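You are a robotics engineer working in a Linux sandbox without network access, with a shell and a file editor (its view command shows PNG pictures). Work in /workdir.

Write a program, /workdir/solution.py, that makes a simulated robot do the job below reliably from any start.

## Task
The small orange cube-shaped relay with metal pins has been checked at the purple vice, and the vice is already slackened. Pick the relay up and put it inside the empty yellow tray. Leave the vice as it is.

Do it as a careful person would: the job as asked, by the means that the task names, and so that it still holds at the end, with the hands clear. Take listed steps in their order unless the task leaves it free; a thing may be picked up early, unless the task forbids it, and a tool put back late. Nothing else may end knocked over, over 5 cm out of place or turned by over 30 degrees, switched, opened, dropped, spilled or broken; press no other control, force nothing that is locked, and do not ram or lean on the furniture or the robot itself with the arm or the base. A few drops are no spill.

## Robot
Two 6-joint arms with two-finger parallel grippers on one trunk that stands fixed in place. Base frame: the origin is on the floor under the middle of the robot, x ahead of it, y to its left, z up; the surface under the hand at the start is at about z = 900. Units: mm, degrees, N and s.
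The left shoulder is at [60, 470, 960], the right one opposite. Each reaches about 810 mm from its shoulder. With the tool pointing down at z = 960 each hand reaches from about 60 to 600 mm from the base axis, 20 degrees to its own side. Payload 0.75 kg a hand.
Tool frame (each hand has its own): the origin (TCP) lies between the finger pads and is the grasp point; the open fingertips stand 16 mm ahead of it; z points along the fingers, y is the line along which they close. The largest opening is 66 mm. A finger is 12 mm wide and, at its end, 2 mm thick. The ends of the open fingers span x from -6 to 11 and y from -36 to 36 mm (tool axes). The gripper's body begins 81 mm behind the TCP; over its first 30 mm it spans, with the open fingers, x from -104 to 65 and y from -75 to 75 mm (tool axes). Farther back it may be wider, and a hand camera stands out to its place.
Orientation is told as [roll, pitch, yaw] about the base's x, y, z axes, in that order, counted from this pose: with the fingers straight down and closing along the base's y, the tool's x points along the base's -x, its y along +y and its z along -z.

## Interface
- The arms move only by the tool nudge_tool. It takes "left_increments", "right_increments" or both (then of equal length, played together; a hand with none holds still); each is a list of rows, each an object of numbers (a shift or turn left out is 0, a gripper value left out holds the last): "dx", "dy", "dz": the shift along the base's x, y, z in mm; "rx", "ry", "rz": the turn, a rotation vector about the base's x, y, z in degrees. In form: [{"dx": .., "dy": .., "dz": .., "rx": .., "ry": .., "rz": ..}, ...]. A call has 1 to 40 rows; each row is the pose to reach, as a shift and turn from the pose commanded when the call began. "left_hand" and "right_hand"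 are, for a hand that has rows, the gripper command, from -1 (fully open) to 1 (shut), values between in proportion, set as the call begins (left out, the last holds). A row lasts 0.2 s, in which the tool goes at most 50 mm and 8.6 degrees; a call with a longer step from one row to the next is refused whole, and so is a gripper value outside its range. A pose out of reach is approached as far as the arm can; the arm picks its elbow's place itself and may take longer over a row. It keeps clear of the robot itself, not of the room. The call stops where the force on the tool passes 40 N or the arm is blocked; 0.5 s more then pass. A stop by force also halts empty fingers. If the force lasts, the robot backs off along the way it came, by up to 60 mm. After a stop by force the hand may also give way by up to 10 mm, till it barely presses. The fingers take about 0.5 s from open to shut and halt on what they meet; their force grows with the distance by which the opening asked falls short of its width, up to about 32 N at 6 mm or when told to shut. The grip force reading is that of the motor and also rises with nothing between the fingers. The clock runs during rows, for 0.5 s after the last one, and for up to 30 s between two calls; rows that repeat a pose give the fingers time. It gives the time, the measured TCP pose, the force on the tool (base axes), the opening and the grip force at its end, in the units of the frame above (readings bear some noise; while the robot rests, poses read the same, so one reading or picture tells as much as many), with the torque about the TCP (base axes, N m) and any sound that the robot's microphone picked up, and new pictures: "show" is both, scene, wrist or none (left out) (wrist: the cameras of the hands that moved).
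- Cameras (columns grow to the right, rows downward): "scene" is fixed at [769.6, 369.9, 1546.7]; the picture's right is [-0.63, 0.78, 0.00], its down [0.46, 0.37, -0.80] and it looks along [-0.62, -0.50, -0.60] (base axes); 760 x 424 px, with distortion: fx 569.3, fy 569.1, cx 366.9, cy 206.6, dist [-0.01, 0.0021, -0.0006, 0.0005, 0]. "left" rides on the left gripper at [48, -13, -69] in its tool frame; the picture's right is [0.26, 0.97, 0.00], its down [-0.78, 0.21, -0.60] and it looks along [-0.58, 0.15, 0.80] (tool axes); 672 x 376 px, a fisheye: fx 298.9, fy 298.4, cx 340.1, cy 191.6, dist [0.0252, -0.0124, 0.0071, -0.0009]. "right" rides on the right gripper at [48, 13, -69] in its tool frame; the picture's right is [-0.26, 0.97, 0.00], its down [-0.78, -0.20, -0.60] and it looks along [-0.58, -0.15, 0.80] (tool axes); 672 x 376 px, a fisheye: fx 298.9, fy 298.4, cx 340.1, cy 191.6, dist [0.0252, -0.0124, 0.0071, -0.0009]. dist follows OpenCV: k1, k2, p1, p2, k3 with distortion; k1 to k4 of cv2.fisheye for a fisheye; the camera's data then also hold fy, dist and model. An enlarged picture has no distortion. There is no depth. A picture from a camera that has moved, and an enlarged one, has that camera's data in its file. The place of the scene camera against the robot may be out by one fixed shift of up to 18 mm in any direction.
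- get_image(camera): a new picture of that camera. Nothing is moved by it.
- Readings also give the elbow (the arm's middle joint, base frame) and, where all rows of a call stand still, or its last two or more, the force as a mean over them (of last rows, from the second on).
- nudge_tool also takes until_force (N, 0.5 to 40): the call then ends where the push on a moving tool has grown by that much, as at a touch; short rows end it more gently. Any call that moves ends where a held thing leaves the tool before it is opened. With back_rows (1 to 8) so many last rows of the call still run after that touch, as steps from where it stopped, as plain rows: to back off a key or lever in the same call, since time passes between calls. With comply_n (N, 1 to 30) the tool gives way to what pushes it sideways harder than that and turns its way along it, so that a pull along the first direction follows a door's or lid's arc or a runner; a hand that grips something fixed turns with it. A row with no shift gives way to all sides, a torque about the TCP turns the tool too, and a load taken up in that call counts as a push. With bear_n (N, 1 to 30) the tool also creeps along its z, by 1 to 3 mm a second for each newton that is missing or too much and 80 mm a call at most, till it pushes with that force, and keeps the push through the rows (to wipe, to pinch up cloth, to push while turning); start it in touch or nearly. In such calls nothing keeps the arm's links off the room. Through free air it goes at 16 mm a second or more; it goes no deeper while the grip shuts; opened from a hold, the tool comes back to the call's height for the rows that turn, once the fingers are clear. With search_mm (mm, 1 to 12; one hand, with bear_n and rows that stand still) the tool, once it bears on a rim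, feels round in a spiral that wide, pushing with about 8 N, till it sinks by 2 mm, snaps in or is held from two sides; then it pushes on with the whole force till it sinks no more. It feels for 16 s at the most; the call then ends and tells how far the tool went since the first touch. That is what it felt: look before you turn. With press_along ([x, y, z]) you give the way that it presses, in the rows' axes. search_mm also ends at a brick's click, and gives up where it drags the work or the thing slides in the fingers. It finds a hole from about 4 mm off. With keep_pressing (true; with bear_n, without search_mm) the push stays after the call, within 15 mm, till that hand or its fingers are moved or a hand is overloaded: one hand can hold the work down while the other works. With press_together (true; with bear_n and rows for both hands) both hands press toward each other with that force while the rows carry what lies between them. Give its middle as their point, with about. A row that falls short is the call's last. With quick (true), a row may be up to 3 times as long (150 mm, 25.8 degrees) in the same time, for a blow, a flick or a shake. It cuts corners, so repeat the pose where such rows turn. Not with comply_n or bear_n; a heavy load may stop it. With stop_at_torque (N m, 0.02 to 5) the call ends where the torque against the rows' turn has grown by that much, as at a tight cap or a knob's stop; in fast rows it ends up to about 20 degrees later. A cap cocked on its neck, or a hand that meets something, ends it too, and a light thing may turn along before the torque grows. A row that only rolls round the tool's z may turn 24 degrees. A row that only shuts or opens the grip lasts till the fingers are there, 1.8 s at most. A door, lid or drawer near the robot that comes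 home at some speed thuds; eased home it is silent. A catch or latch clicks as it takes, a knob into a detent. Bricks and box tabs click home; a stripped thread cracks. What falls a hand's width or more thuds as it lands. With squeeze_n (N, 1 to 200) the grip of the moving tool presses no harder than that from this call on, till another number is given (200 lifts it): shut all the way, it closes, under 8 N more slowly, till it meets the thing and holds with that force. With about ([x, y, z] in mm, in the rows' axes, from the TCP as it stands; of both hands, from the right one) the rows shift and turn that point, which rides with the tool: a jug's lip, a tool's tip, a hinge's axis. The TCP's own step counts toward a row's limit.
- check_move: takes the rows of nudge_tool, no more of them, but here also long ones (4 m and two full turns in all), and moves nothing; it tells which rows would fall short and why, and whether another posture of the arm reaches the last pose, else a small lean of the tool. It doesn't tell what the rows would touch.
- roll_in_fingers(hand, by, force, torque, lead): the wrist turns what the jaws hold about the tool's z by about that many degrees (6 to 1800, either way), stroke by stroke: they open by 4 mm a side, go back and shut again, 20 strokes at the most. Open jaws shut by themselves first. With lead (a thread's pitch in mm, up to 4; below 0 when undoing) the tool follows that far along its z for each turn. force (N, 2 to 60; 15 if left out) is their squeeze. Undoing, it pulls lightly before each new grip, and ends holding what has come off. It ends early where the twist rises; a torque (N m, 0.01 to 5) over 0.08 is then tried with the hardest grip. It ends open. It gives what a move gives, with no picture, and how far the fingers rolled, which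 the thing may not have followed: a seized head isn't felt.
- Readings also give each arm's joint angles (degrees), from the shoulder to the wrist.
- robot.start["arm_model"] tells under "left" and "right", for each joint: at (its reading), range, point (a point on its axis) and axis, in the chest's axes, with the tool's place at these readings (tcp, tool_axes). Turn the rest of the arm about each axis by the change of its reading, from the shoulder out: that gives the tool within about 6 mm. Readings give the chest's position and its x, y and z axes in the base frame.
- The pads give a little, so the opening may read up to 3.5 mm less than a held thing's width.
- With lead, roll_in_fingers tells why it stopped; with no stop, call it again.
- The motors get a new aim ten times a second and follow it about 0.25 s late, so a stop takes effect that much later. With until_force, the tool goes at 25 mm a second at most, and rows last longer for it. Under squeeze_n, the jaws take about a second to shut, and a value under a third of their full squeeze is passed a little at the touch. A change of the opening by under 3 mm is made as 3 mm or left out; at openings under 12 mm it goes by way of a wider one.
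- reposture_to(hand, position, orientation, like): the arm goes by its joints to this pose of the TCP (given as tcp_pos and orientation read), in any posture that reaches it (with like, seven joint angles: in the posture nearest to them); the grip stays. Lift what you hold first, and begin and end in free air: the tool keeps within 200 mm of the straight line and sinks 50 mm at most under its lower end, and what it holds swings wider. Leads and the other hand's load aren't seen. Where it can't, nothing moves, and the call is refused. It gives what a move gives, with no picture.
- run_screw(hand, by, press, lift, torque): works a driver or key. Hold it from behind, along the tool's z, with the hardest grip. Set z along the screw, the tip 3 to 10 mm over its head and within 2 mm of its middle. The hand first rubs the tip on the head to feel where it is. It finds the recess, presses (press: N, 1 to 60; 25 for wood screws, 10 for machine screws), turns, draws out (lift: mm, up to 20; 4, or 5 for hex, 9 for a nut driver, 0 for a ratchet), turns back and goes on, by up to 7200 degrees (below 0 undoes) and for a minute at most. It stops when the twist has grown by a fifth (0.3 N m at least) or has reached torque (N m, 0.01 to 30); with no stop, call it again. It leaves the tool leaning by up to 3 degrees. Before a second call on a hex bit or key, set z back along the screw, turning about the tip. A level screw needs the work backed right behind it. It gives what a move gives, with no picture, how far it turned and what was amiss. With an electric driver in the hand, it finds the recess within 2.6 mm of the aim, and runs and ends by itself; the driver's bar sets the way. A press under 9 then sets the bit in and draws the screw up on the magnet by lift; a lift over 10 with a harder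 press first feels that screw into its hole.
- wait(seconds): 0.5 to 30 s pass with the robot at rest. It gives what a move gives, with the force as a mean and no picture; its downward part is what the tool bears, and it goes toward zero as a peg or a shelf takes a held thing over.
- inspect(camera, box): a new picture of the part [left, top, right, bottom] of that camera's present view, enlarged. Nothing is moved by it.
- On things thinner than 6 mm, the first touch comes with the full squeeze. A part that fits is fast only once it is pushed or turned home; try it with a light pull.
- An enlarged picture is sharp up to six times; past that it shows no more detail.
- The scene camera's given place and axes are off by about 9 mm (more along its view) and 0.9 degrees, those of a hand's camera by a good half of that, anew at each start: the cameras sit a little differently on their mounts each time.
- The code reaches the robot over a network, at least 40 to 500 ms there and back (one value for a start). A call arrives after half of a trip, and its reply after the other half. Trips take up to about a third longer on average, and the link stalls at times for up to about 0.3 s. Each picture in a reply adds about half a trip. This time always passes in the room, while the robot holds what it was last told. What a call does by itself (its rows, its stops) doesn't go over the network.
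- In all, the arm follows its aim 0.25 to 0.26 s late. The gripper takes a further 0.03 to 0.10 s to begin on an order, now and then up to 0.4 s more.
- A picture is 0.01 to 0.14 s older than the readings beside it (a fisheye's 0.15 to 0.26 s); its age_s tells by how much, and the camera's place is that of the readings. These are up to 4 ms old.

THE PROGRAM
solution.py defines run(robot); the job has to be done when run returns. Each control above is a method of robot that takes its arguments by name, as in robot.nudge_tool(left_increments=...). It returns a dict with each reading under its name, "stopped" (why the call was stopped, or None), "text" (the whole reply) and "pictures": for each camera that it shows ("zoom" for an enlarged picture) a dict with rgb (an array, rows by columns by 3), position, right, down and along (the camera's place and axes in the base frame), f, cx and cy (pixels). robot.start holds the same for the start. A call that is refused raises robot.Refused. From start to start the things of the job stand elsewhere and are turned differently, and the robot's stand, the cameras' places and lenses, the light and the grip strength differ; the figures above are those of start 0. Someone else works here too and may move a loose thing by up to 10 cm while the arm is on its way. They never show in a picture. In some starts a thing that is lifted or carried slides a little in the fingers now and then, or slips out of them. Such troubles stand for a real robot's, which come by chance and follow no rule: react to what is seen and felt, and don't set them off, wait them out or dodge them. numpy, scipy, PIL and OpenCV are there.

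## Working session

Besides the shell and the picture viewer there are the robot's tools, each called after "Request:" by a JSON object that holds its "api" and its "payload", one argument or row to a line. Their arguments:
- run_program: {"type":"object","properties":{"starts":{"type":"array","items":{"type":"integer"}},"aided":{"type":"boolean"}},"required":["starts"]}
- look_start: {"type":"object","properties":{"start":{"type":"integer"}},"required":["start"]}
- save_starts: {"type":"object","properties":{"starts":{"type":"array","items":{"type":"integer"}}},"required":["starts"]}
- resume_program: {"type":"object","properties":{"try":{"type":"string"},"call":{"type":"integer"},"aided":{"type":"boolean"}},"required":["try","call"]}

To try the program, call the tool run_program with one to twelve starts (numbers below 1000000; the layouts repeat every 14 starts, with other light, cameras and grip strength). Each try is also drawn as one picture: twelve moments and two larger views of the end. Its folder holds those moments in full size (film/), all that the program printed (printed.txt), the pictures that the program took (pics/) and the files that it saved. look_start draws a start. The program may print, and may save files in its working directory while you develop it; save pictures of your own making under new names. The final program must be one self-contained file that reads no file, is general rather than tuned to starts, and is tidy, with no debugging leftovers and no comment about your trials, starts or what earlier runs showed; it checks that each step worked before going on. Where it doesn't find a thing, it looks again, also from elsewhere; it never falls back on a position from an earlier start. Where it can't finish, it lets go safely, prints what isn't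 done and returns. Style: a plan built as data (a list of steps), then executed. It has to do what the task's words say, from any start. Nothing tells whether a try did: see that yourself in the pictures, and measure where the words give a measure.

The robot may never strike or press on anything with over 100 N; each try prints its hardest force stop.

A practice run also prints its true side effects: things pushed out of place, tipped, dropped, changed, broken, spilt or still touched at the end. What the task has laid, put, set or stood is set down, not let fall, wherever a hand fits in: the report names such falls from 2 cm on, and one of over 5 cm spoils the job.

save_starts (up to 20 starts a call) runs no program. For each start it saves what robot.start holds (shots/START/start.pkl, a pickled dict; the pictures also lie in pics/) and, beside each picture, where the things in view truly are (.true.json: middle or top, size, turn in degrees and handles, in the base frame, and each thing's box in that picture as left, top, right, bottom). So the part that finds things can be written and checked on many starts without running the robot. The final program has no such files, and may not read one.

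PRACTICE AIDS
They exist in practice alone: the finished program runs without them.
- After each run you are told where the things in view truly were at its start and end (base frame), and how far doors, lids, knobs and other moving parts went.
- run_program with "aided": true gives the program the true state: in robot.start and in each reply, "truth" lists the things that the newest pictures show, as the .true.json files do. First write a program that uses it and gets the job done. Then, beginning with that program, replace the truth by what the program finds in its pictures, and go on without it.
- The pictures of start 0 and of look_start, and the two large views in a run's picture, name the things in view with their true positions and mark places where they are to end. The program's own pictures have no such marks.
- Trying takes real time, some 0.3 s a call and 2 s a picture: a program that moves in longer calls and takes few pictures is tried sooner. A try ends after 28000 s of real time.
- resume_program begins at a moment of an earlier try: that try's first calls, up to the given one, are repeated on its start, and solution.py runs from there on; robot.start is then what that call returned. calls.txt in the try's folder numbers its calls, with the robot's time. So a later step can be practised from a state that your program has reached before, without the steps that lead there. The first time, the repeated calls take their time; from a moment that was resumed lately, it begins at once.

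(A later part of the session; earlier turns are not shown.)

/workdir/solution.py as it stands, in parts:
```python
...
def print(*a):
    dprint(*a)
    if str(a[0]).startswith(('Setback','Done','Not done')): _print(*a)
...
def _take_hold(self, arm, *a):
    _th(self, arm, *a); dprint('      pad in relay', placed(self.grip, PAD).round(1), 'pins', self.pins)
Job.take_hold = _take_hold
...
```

Request:
{"api": "run_program", "payload": {
  "starts": [307,108,400,401,402,403,404,405,406,407]
}}

```text
start 307: the program ran to its end; ended at 122 s after 58 calls; force stops 0; side effects: none; picture: runs/019_start307/film.png
truly, at the start (base frame, mm): relay middle [332.0, 80.0, 1064.0], turned -90.0 degrees; yellow parts tray middle [415.0, -231.0, 918.0], turned -174.0 degrees; wide tape roll middle [451.0, 343.0, 946.0], turned -90.0 degrees; thread die middle [394.0, 565.0, 904.0], turned -90.0 degrees; tap wrench middle [437.0, 562.0, 919.0], turned -60.0 degrees; tin can middle [549.0, 476.0, 967.0], turned -90.0 degrees; vice jaw middle [361.0, 75.0, 977.0], slid to 12.0 (shut 0.0, open 80.0); vice screw bar middle [250.0, 75.0, 952.0], turned to 720.0 degrees (shut 0.0, open 200.0); drill bit middle [356.0, 680.0, 902.0], turned 6.0 degrees; drill bit middle [354.0, 686.0, 902.0], turned 6.0 degrees; bent steel pipe middle [395.0, 249.0, 909.0], turned -90.0 degrees; drill bit middle [353.0, 693.0, 902.0], turned 6.0 degrees; drill bit middle [352.0, 700.0, 902.0], turned 6.0 degrees; plastic offcut middle [410.0, 681.0, 902.0], turned -122.0 degrees; drill bit middle [351.0, 706.0, 902.0], turned 6.0 degrees; drill bit middle [350.0, 713.0, 902.0], turned 6.0 degrees
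truly, at the end (base frame, mm): relay middle [407.0, -224.0, 922.0], turned -142.0 degrees; yellow parts tray middle [415.0, -231.0, 918.0], turned -174.0 degrees; wide tape roll middle [451.0, 343.0, 946.0], turned -90.0 degrees; thread die middle [394.0, 565.0, 904.0], turned -90.0 degrees; tap wrench middle [437.0, 562.0, 919.0], turned -60.0 degrees; bent steel pipe middle [395.0, 249.0, 909.0], turned -90.0 degrees; tin can middle [549.0, 476.0, 967.0], turned -90.0 degrees; drill bit middle [356.0, 680.0, 902.0], turned 6.0 degrees; drill bit middle [354.0, 686.0, 902.0], turned 6.0 degrees; drill bit middle [353.0, 693.0, 902.0], turned 6.0 degrees; drill bit middle [352.0, 700.0, 902.0], turned 6.0 degrees; long screw middle [395.0, 207.0, 903.0], turned -32.0 degrees; drill bit middle [351.0, 706.0, 902.0], turned 6.0 degrees; drill bit middle [350.0, 713.0, 902.0], turned 6.0 degrees; plastic offcut middle [410.0, 681.0, 902.0], turned -122.0 degrees; drill bit middle [348.0, 719.0, 902.0], turned 6.0 degrees
truly, parts that move: vice jaw slides from 0 (shut) to 80 (open) mm: 12 at the start, 12 to 12 on the way, 12 at the end; vice screw bar turns from 0 (shut) to 200 (open) degrees: 720 at the start, 720 to 720 on the way, 720 at the end
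Done: the relay lies in the yellow tray.

start 108: the program ran to its end; ended at 73 s after 33 calls; force stops 0; side effects: none; picture: runs/019_start108/film.png
truly, at the start (base frame, mm): relay middle [332.0, 180.0, 1064.0], turned -90.0 degrees; yellow parts tray middle [427.0, -122.0, 918.0], turned 55.0 degrees; vice screw bar middle [250.0, 175.0, 952.0], turned to 720.0 degrees (shut 0.0, open 200.0); vice jaw middle [361.0, 175.0, 977.0], slid to 12.0 (shut 0.0, open 80.0); bent steel pipe middle [395.0, 349.0, 909.0], turned -90.0 degrees; plastic plug middle [478.0, 299.0, 903.0], turned -90.0 degrees; steel pin middle [479.0, 333.0, 905.0], turned 7.0 degrees; wide tape roll middle [451.0, 443.0, 946.0], turned -90.0 degrees
truly, at the end (base frame, mm): relay middle [403.0, -99.0, 917.0], turned -127.0 degrees; yellow parts tray middle [427.0, -122.0, 918.0], turned 55.0 degrees; wide tape roll middle [451.0, 443.0, 946.0], turned -90.0 degrees; bent steel pipe middle [395.0, 349.0, 909.0], turned -90.0 degrees; long screw middle [395.0, 307.0, 903.0], turned -32.0 degrees; vice screw bar middle [250.0, 175.0, 952.0], turned to 720.0 degrees (shut 0.0, open 200.0); vice jaw middle [361.0, 175.0, 977.0], slid to 12.0 (shut 0.0, open 80.0); steel pin middle [479.0, 333.0, 905.0], turned 7.0 degrees; plastic plug middle [478.0, 299.0, 903.0], turned -90.0 degrees; rubber pad middle [574.0, 376.0, 908.0], turned -72.0 degrees
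truly, parts that move: vice screw bar turns from 0 (shut) to 200 (open) degrees: 720 at the start, 720 to 720 on the way, 720 at the end; vice jaw slides from 0 (shut) to 80 (open) mm: 12 at the start, 12 to 12 on the way, 12 at the end
Done: the relay lies in the yellow tray.

start 400: the program ran to its end; ended at 128 s after 55 calls; force stops 0; side effects: none; picture: runs/019_start400/film.png
truly, at the start (base frame, mm): relay middle [382.0, 130.0, 1064.0], turned -90.0 degrees; yellow parts tray middle [444.0, -93.0, 918.0], turned 91.0 degrees; vice screw bar middle [300.0, 125.0, 952.0], turned to 720.0 degrees (shut 0.0, open 200.0); vice jaw middle [411.0, 125.0, 977.0], slid to 12.0 (shut 0.0, open 80.0); long screw middle [445.0, 257.0, 903.0], turned -32.0 degrees; bent steel pipe middle [445.0, 299.0, 909.0], turned -90.0 degrees; steel pin middle [529.0, 283.0, 905.0], turned 7.0 degrees; wide tape roll middle [501.0, 393.0, 946.0], turned -90.0 degrees
truly, at the end (base frame, mm): relay middle [447.0, -95.0, 922.0], turned -141.0 degrees; yellow parts tray middle [444.0, -93.0, 918.0], turned 92.0 degrees; wide tape roll middle [501.0, 393.0, 946.0], turned -90.0 degrees; bent steel pipe middle [445.0, 299.0, 909.0], turned -90.0 degrees; thread die middle [444.0, 615.0, 904.0], turned -90.0 degrees; tap wrench middle [487.0, 612.0, 919.0], turned -60.0 degrees; vice screw bar middle [300.0, 125.0, 952.0], turned to 720.0 degrees (shut 0.0, open 200.0); vice jaw middle [411.0, 125.0, 977.0], slid to 12.0 (shut 0.0, open 80.0); tin can middle [599.0, 526.0, 967.0], turned -90.0 degrees; drill bit middle [406.0, 730.0, 902.0], turned 6.0 degrees; drill bit middle [404.0, 736.0, 902.0], turned 6.0 degrees; steel pin middle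 [529.0, 283.0, 905.0], turned 7.0 degrees
truly, parts that move: vice screw bar turns from 0 (shut) to 200 (open) degrees: 720 at the start, 720 to 720 on the way, 720 at the end; vice jaw slides from 0 (shut) to 80 (open) mm: 12 at the start, 12 to 12 on the way, 12 at the end
Done: the relay lies in the yellow tray.

start 401: the program ran to its end; ended at 73 s after 38 calls; force stops 0; side effects: none; picture: runs/019_start401/film.png
truly, at the start (base frame, mm): relay middle [432.0, 580.0, 1064.0], turned -90.0 degrees; yellow parts tray middle [514.0, 390.0, 918.0], turned 19.0 degrees; vice screw bar middle [350.0, 575.0, 952.0], turned to 720.0 degrees (shut 0.0, open 200.0); vice jaw middle [461.0, 575.0, 977.0], slid to 12.0 (shut 0.0, open 80.0); bent steel pipe middle [495.0, 749.0, 909.0], turned -90.0 degrees; long screw middle [495.0, 707.0, 903.0], turned -32.0 degrees
truly, at the end (base frame, mm): relay middle [510.0, 388.0, 917.0], turned -79.0 degrees; yellow parts tray middle [514.0, 390.0, 918.0], turned 20.0 degrees; vice screw bar middle [350.0, 575.0, 952.0], turned to 720.0 degrees (shut 0.0, open 200.0); vice jaw middle [461.0, 575.0, 977.0], slid to 12.0 (shut 0.0, open 80.0)
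truly, parts that move: vice screw bar turns from 0 (shut) to 200 (open) degrees: 720 at the start, 720 to 720 on the way, 720 at the end; vice jaw slides from 0 (shut) to 80 (open) mm: 12 at the start, 12 to 12 on the way, 12 at the end
Done: the relay lies in the yellow tray.

start 402: the program ran to its end; ended at 108 s after 52 calls; force stops 0; side effects: none; picture: runs/019_start402/film.png
truly, at the start (base frame, mm): relay middle [332.0, 180.0, 1064.0], turned -90.0 degrees; yellow parts tray middle [427.0, -122.0, 918.0], turned 55.0 degrees; vice jaw middle [361.0, 175.0, 977.0], slid to 12.0 (shut 0.0, open 80.0); vice screw bar middle [250.0, 175.0, 952.0], turned to 720.0 degrees (shut 0.0, open 200.0); bent steel pipe middle [395.0, 349.0, 909.0], turned -90.0 degrees; steel pin middle [479.0, 333.0, 905.0], turned 7.0 degrees; wide tape roll middle [451.0, 443.0, 946.0], turned -90.0 degrees
truly, at the end (base frame, mm): relay middle [435.0, -123.0, 922.0], turned -136.0 degrees; yellow parts tray middle [427.0, -122.0, 918.0], turned 55.0 degrees; wide tape roll middle [451.0, 443.0, 946.0], turned -90.0 degrees; bent steel pipe middle [395.0, 349.0, 909.0], turned -90.0 degrees; vice screw bar middle [250.0, 175.0, 952.0], turned to 720.0 degrees (shut 0.0, open 200.0); vice jaw middle [361.0, 175.0, 977.0], slid to 12.0 (shut 0.0, open 80.0); steel pin middle [479.0, 333.0, 905.0], turned 7.0 degrees; thread die middle [394.0, 665.0, 904.0], turned -90.0 degrees; tap wrench middle [437.0, 662.0, 919.0], turned -60.0 degrees; tin can middle [549.0, 576.0, 967.0], turned -90.0 degrees; rubber pad middle [574.0, 376.0, 908.0], turned -72.0 degrees
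truly, parts that move: vice jaw slides from 0 (shut) to 80 (open) mm: 12 at the start, 12 to 12 on the way, 12 at the end; vice screw bar turns from 0 (shut) to 200 (open) degrees: 720 at the start, 720 to 720 on the way, 720 at the end
Done: the relay lies in the yellow tray.

start 403: the program ran to its end; ended at 99 s after 51 calls; force stops 0; side effects: none; picture: runs/019_start403/film.png
truly, at the start (base frame, mm): relay middle [332.0, 180.0, 1064.0], turned -90.0 degrees; yellow parts tray middle [452.0, -132.0, 918.0], turned -45.0 degrees; vice jaw middle [361.0, 175.0, 977.0], slid to 12.0 (shut 0.0, open 80.0); vice screw bar middle [250.0, 175.0, 952.0], turned to 720.0 degrees (shut 0.0, open 200.0); long screw middle [395.0, 307.0, 903.0], turned -32.0 degrees; bent steel pipe middle [395.0, 349.0, 909.0], turned -90.0 degrees; plastic plug middle [478.0, 299.0, 903.0], turned -90.0 degrees; steel pin middle [479.0, 333.0, 905.0], turned 7.0 degrees; wide tape roll middle [451.0, 443.0, 946.0], turned -90.0 degrees; rubber pad middle [574.0, 376.0, 908.0], turned -72.0 degrees; small pulley middle [645.0, 240.0, 910.0], turned -90.0 degrees
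truly, at the end (base frame, mm): relay middle [458.0, -129.0, 922.0], turned -141.0 degrees; yellow parts tray middle [452.0, -132.0, 918.0], turned -45.0 degrees; wide tape roll middle [451.0, 443.0, 946.0], turned -90.0 degrees; vice screw bar middle [250.0, 175.0, 952.0], turned to 720.0 degrees (shut 0.0, open 200.0); vice jaw middle [361.0, 175.0, 977.0], slid to 12.0 (shut 0.0, open 80.0); steel pin middle [479.0, 333.0, 905.0], turned 7.0 degrees; tap wrench middle [437.0, 662.0, 919.0], turned -60.0 degrees; tin can middle [549.0, 576.0, 967.0], turned -90.0 degrees; rubber pad middle [574.0, 376.0, 908.0], turned -72.0 degrees
truly, parts that move: vice jaw slides from 0 (shut) to 80 (open) mm: 12 at the start, 12 to 12 on the way, 12 at the end; vice screw bar turns from 0 (shut) to 200 (open) degrees: 720 at the start, 720 to 720 on the way, 720 at the end
Done: the relay lies in the yellow tray.

start 404: the program ran to its end; ended at 112 s after 53 calls; force stops 0; side effects: none; picture: runs/019_start404/film.png
truly, at the start (base frame, mm): relay middle [482.0, 130.0, 1064.0], turned -90.0 degrees; yellow parts tray middle [592.0, -157.0, 918.0], turned 130.0 degrees; vice screw bar middle [400.0, 125.0, 952.0], turned to 720.0 degrees (shut 0.0, open 200.0); wide tape roll middle [601.0, 393.0, 946.0], turned -90.0 degrees; thread die middle [544.0, 615.0, 904.0], turned -90.0 degrees; bent steel pipe middle [545.0, 299.0, 909.0], turned -90.0 degrees; vice jaw middle [511.0, 125.0, 977.0], slid to 12.0 (shut 0.0, open 80.0); tap wrench middle [587.0, 612.0, 919.0], turned -60.0 degrees; long screw middle [546.0, 257.0, 903.0], turned -32.0 degrees; drill bit middle [506.0, 730.0, 902.0], turned 6.0 degrees; drill bit middle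 [505.0, 736.0, 902.0], turned 6.0 degrees; drill bit middle [503.0, 743.0, 902.0], turned 6.0 degrees; drill bit middle [502.0, 750.0, 902.0], turned 6.0 degrees; drill bit middle [501.0, 756.0, 902.0], turned 6.0 degrees
truly, at the end (base frame, mm): relay middle [559.0, -181.0, 922.0], turned -150.0 degrees; yellow parts tray middle [592.0, -157.0, 918.0], turned 130.0 degrees; vice screw bar middle [400.0, 125.0, 952.0], turned to 720.0 degrees (shut 0.0, open 200.0); wide tape roll middle [601.0, 393.0, 946.0], turned -90.0 degrees; bent steel pipe middle [545.0, 299.0, 909.0], turned -90.0 degrees
truly, parts that move: vice screw bar turns from 0 (shut) to 200 (open) degrees: 720 at the start, 720 to 720 on the way, 720 at the end; vice jaw slides from 0 (shut) to 80 (open) mm: 12 at the start, 12 to 12 on the way, 12 at the end
Done: the relay lies in the yellow tray.

start 405: the program ran to its end; ended at 109 s after 53 calls; force stops 0; side effects: none; picture: runs/019_start405/film.png
truly, at the start (base frame, mm): relay middle [332.0, 80.0, 1064.0], turned -90.0 degrees; yellow parts tray middle [415.0, -231.0, 918.0], turned -174.0 degrees; wide tape roll middle [451.0, 343.0, 946.0], turned -90.0 degrees; thread die middle [394.0, 565.0, 904.0], turned -90.0 degrees; tap wrench middle [437.0, 562.0, 919.0], turned -60.0 degrees; tin can middle [549.0, 476.0, 967.0], turned -90.0 degrees; drill bit middle [356.0, 680.0, 902.0], turned 6.0 degrees; drill bit middle [355.0, 686.0, 902.0], turned 6.0 degrees; bent steel pipe middle [395.0, 249.0, 909.0], turned -90.0 degrees; drill bit middle [353.0, 693.0, 902.0], turned 6.0 degrees; vice jaw middle [361.0, 75.0, 977.0], slid to 12.0 (shut 0.0, open 80.0); drill bit middle [352.0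, 700.0, 902.0], turned 6.0 degrees; drill bit middle [351.0, 706.0, 902.0], turned 6.0 degrees; vice screw bar middle [250.0, 75.0, 952.0], turned to 720.0 degrees (shut 0.0, open 200.0); drill bit middle [350.0, 713.0, 902.0], turned 6.0 degrees; drill bit middle [349.0, 719.0, 902.0], turned 6.0 degrees
truly, at the end (base frame, mm): relay middle [405.0, -226.0, 922.0], turned -143.0 degrees; yellow parts tray middle [415.0, -231.0, 918.0], turned -174.0 degrees; wide tape roll middle [451.0, 343.0, 946.0], turned -90.0 degrees; bent steel pipe middle [395.0, 249.0, 909.0], turned -90.0 degrees; long screw middle [395.0, 207.0, 903.0], turned -32.0 degrees; steel pin middle [479.0, 233.0, 905.0], turned 7.0 degrees; vice screw bar middle [250.0, 75.0, 952.0], turned to 720.0 degrees (shut 0.0, open 200.0); vice jaw middle [361.0, 75.0, 977.0], slid to 12.0 (shut 0.0, open 80.0); plastic plug middle [478.0, 199.0, 903.0], turned -90.0 degrees
truly, parts that move: vice jaw slides from 0 (shut) to 80 (open) mm: 12 at the start, 12 to 12 on the way, 12 at the end; vice screw bar turns from 0 (shut) to 200 (open) degrees: 720 at the start, 720 to 720 on the way, 720 at the end
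Done: the relay lies in the yellow tray.

start 406: the program ran to its end; ended at 78 s after 35 calls; force stops 0; side effects: none; picture: runs/019_start406/film.png
truly, at the start (base frame, mm): relay middle [282.0, 230.0, 1064.0], turned -90.0 degrees; yellow parts tray middle [402.0, -33.0, 918.0], turned -85.0 degrees; vice jaw middle [311.0, 225.0, 977.0], slid to 12.0 (shut 0.0, open 80.0); vice screw bar middle [200.0, 225.0, 952.0], turned to 720.0 degrees (shut 0.0, open 200.0); long screw middle [345.0, 357.0, 903.0], turned -32.0 degrees; bent steel pipe middle [345.0, 399.0, 909.0], turned -90.0 degrees; plastic plug middle [428.0, 349.0, 903.0], turned -90.0 degrees; steel pin middle [429.0, 383.0, 905.0], turned 7.0 degrees; wide tape roll middle [401.0, 493.0, 946.0], turned -90.0 degrees; rubber pad middle [524.0, 426.0, 908.0], turned -72.0 degrees; small pulley middle [595.0, 290.0, 910.0], turned -90.0 degrees; cracked cart bracket middle [630.0, -299.0, 919.0], turned -82.0 degrees
truly, at the end (base frame, mm): relay middle [404.0, -32.0, 917.0], turned -165.0 degrees; yellow parts tray middle [402.0, -33.0, 918.0], turned -85.0 degrees; wide tape roll middle [401.0, 493.0, 946.0], turned -90.0 degrees; bent steel pipe middle [345.0, 399.0, 909.0], turned -90.0 degrees; vice jaw middle [311.0, 225.0, 977.0], slid to 12.0 (shut 0.0, open 80.0); long screw middle [345.0, 357.0, 903.0], turned -32.0 degrees; vice screw bar middle [200.0, 225.0, 952.0], turned to 720.0 degrees (shut 0.0, open 200.0); steel pin middle [429.0, 383.0, 905.0], turned 7.0 degrees; plastic plug middle [428.0, 349.0, 903.0], turned -90.0 degrees; cracked cart bracket middle [630.0, -299.0, 919.0], turned -82.0 degrees
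truly, parts that move: vice jaw slides from 0 (shut) to 80 (open) mm: 12 at the start, 12 to 12 on the way, 12 at the end; vice screw bar turns from 0 (shut) to 200 (open) degrees: 720 at the start, 720 to 720 on the way, 720 at the end
Done: the relay lies in the yellow tray.

start 407: the program ran to its end; ended at 79 s after 40 calls; force stops 0; side effects: none; picture: runs/019_start407/film.png
truly, at the start (base frame, mm): relay middle [232.0, 180.0, 1064.0], turned -90.0 degrees; yellow parts tray middle [360.0, -34.0, 918.0], turned 11.0 degrees; vice jaw middle [261.0, 175.0, 977.0], slid to 12.0 (shut 0.0, open 80.0); vice screw bar middle [150.0, 175.0, 952.0], turned to 720.0 degrees (shut 0.0, open 200.0); long screw middle [295.0, 307.0, 903.0], turned -32.0 degrees; bent steel pipe middle [295.0, 349.0, 909.0], turned -90.0 degrees; plastic plug middle [378.0, 299.0, 903.0], turned -90.0 degrees; steel pin middle [379.0, 333.0, 905.0], turned 7.0 degrees; wide tape roll middle [351.0, 443.0, 946.0], turned -90.0 degrees; rubber pad middle [474.0, 376.0, 908.0], turned -72.0 degrees; small pulley middle [545.0, 240.0, 910.0], turned -90.0 degrees; nail middle [541.0, 287.0, 902.0], turned 74.0 degrees; cracked cart bracket middle [580.0, -349.0, 919.0], turned -82.0 degrees; plastic pipe stub middle [576.0, 328.0, 910.0], turned -106.0 degrees; ball bearing middle [610.0, 228.0, 906.0], turned -90.0 degrees; tin can middle [449.0, 576.0, 967.0], turned -90.0 degrees
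truly, at the end (base frame, mm): relay middle [362.0, -50.0, 917.0], turned -167.0 degrees; yellow parts tray middle [359.0, -33.0, 918.0], turned 11.0 degrees; wide tape roll middle [351.0, 443.0, 946.0], turned -90.0 degrees; bent steel pipe middle [295.0, 349.0, 909.0], turned -90.0 degrees; long screw middle [295.0, 307.0, 903.0], turned -32.0 degrees; steel pin middle [379.0, 333.0, 905.0], turned 7.0 degrees; tin can middle [449.0, 576.0, 967.0], turned -90.0 degrees; plastic plug middle [378.0, 299.0, 903.0], turned -90.0 degrees; vice jaw middle [261.0, 175.0, 977.0], slid to 12.0 (shut 0.0, open 80.0); rubber pad middle [474.0, 376.0, 908.0], turned -72.0 degrees; vice screw bar middle [150.0, 175.0, 952.0], turned to 720.0 degrees (shut 0.0, open 200.0); cracked cart bracket middle [580.0, -349.0, 919.0], turned -82.0 degrees; pump oil can middle [633.0, 474.0, 954.0], turned 48.0 degrees; wood offcut middle [566.0, 518.0, 914.0], turned 48.0 degrees; nail middle [541.0, 287.0, 902.0], turned 74.0 degrees; plastic pipe stub middle [576.0, 328.0, 910.0], turned -106.0 degrees
truly, parts that move: vice jaw slides from 0 (shut) to 80 (open) mm: 12 at the start, 12 to 12 on the way, 12 at the end; vice screw bar turns from 0 (shut) to 200 (open) degrees: 720 at the start, 720 to 720 on the way, 720 at the end
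Done: the relay lies in the yellow tray.
```

```bash
cd /workdir && for f in runs/019_*/dev.txt; do echo "$(echo $f | cut -d/ -f2) $(grep -o 'pad in relay \[[^]]*\] z' $f | sed 's/pad in relay //; s/ z//; s/  */ /g' | tr '\n' ' ')"; done; awk '{ if (length($0)>112) print FNR": "length($0) }' main.py; diff dev/main_v16.py main.py | grep -c '^[<>]'; grep -n -i -E "start [0-9]|trial|debug|earlier|open\(" main.py; cp main.py solution.py; python3 -c "import solution; print('ok')"; wc -l solution.py
```

```text
019_start108 [ 0. -0.6 3. ] [ 0.4 -0.6 2.5] [ 0.2 -0.6 2.6] 
019_start307 [ 2.3 -0.8 -1. ] [ 2.5 -0.7 -0.9] [-0.7 -1.4 -0.2] [-0.3 -1.6 0. ] 
019_start400 [-0.3 0.1 -0.8] [ 0.1 0.1 -1. ] [-0.3 -2.5 -0.2] [ 2.4 -2.7 -0.2] 
019_start401 [-0.5 0.1 0.1] [-0.6 0. 0.2] [-0.3 0.1 -0.1] 
019_start402 [ 0.6 -0.4 2. ] [ 1.3 -0.2 1.6] [ 0. 0.7 -0.2] [-0.1 0.7 -0. ] 
019_start403 [-0.4 -0.3 -0.6] [-0.6 -0.2 -0.4] [0.3 1.7 0.3] [0.4 1.7 0.3] 
019_start404 [-0.8 0. 2.2] [-0.4 0.2 1.8] [ 0. -0.5 -0. ] [ 0.1 -0.4 0. ] 
019_start405 [ 0.9 -0.1 -1.5] [ 1.3 -0.2 0.4] [5.2 1. 0.2] [5.3 0.5 0.3] 
019_start406 [ 1.6 0.2 -1.2] [ 1.6 0.3 -1.1] [ 1.4 0.2 -0.8] 
019_start407 [-0. -0.5 0.7] [-0. -0.5 1. ] [-0.7 -0.8 1.5] 
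138
206:        trials = (best[:, None] + grid).reshape(-1, 3)
207:        pixels = views[0].project(points - trials[:, None])
208:        way = unit(views[0].project(onward - trials[:, None]) - pixels).astype(np.float32)
216:        best = trials[np.argsort(-score)[:8]]
324:    """Agreement and pose of the box that suits the picture best, narrowed down from random trials.
337:            trials = random.multivariate_normal(mean, spread, count)
338:            axes = rotation(trials[:, 3:] @ turns) @ guess[:3, :3]
339:            middles = guess[:3, 3] + trials[:, :3] @ shifts
341:            merit = (agreement - 0.2) * extent / (9 * half[0] * scale) - 0.008 * (trials ** 2).sum(axis=1)
343:            moves = trials[best] - mean
344:            mean, spread = trials[best].mean(axis=0), 0.3 * spread + 0.7 * moves.T @ moves / len(best)
ok
1178 solution.py
```

```bash
cd /workdir && sed -i 's/random trials/random samples/; s/\btrials\b/samples/g' main.py && awk '{ if (length($0)>112) print FNR": "length($0) }' main.py; sed -n 196,218p main.py; cp main.py solution.py; python3 -c "import solution; print('ok')"; cmp main.py solution.py && echo same
```

```text
    """Where a hand camera truly sits: the shift that lays the fingers' edges on its pictures."""
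    edges = [(np.multiply(a, (1, side, 1)), np.multiply(b, (1, side, 1)), count)
             for a, b, count in FINGER_EDGES for side in (-1, 1)]
    points = np.vstack([np.linspace(a, b, count + 1)[1:] for a, b, count in edges])
    onward = points + np.vstack([np.tile(unit(b - a), (count, 1)) for a, b, count in edges])
    points, onward = placed(inv(mount), points), placed(inv(mount), onward)
    slopes = [gradients(view.rgb) for view in views]
    best = np.zeros((1, 3))
    for count, step in ((12, 1.0), (3, 0.25)):
        grid = np.array(list(itertools.product(range(-count, count + 1), repeat=3))) * (step, step, 2 * step)
        samples = (best[:, None] + grid).reshape(-1, 3)
        pixels = views[0].project(points - samples[:, None])
        way = unit(views[0].project(onward - samples[:, None]) - pixels).astype(np.float32)
        score = 0.0
        for slope_x, slope_y in slopes:
            gx, gy = sampled(slope_x, pixels), sampled(slope_y, pixels)
            across = norm(gy * way[..., :1] - gx * way[..., 1:], axis=-1)
            along = norm(gx * way[..., :1] + gy * way[..., 1:], axis=-1)
            edge = np.maximum(across - 1.5 * along, 0)
            score = score + (edge / (edge + 0.03)).mean(axis=1)
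        best = samples[np.argsort(-score)[:8]]
    return best[0]

ok
same
```

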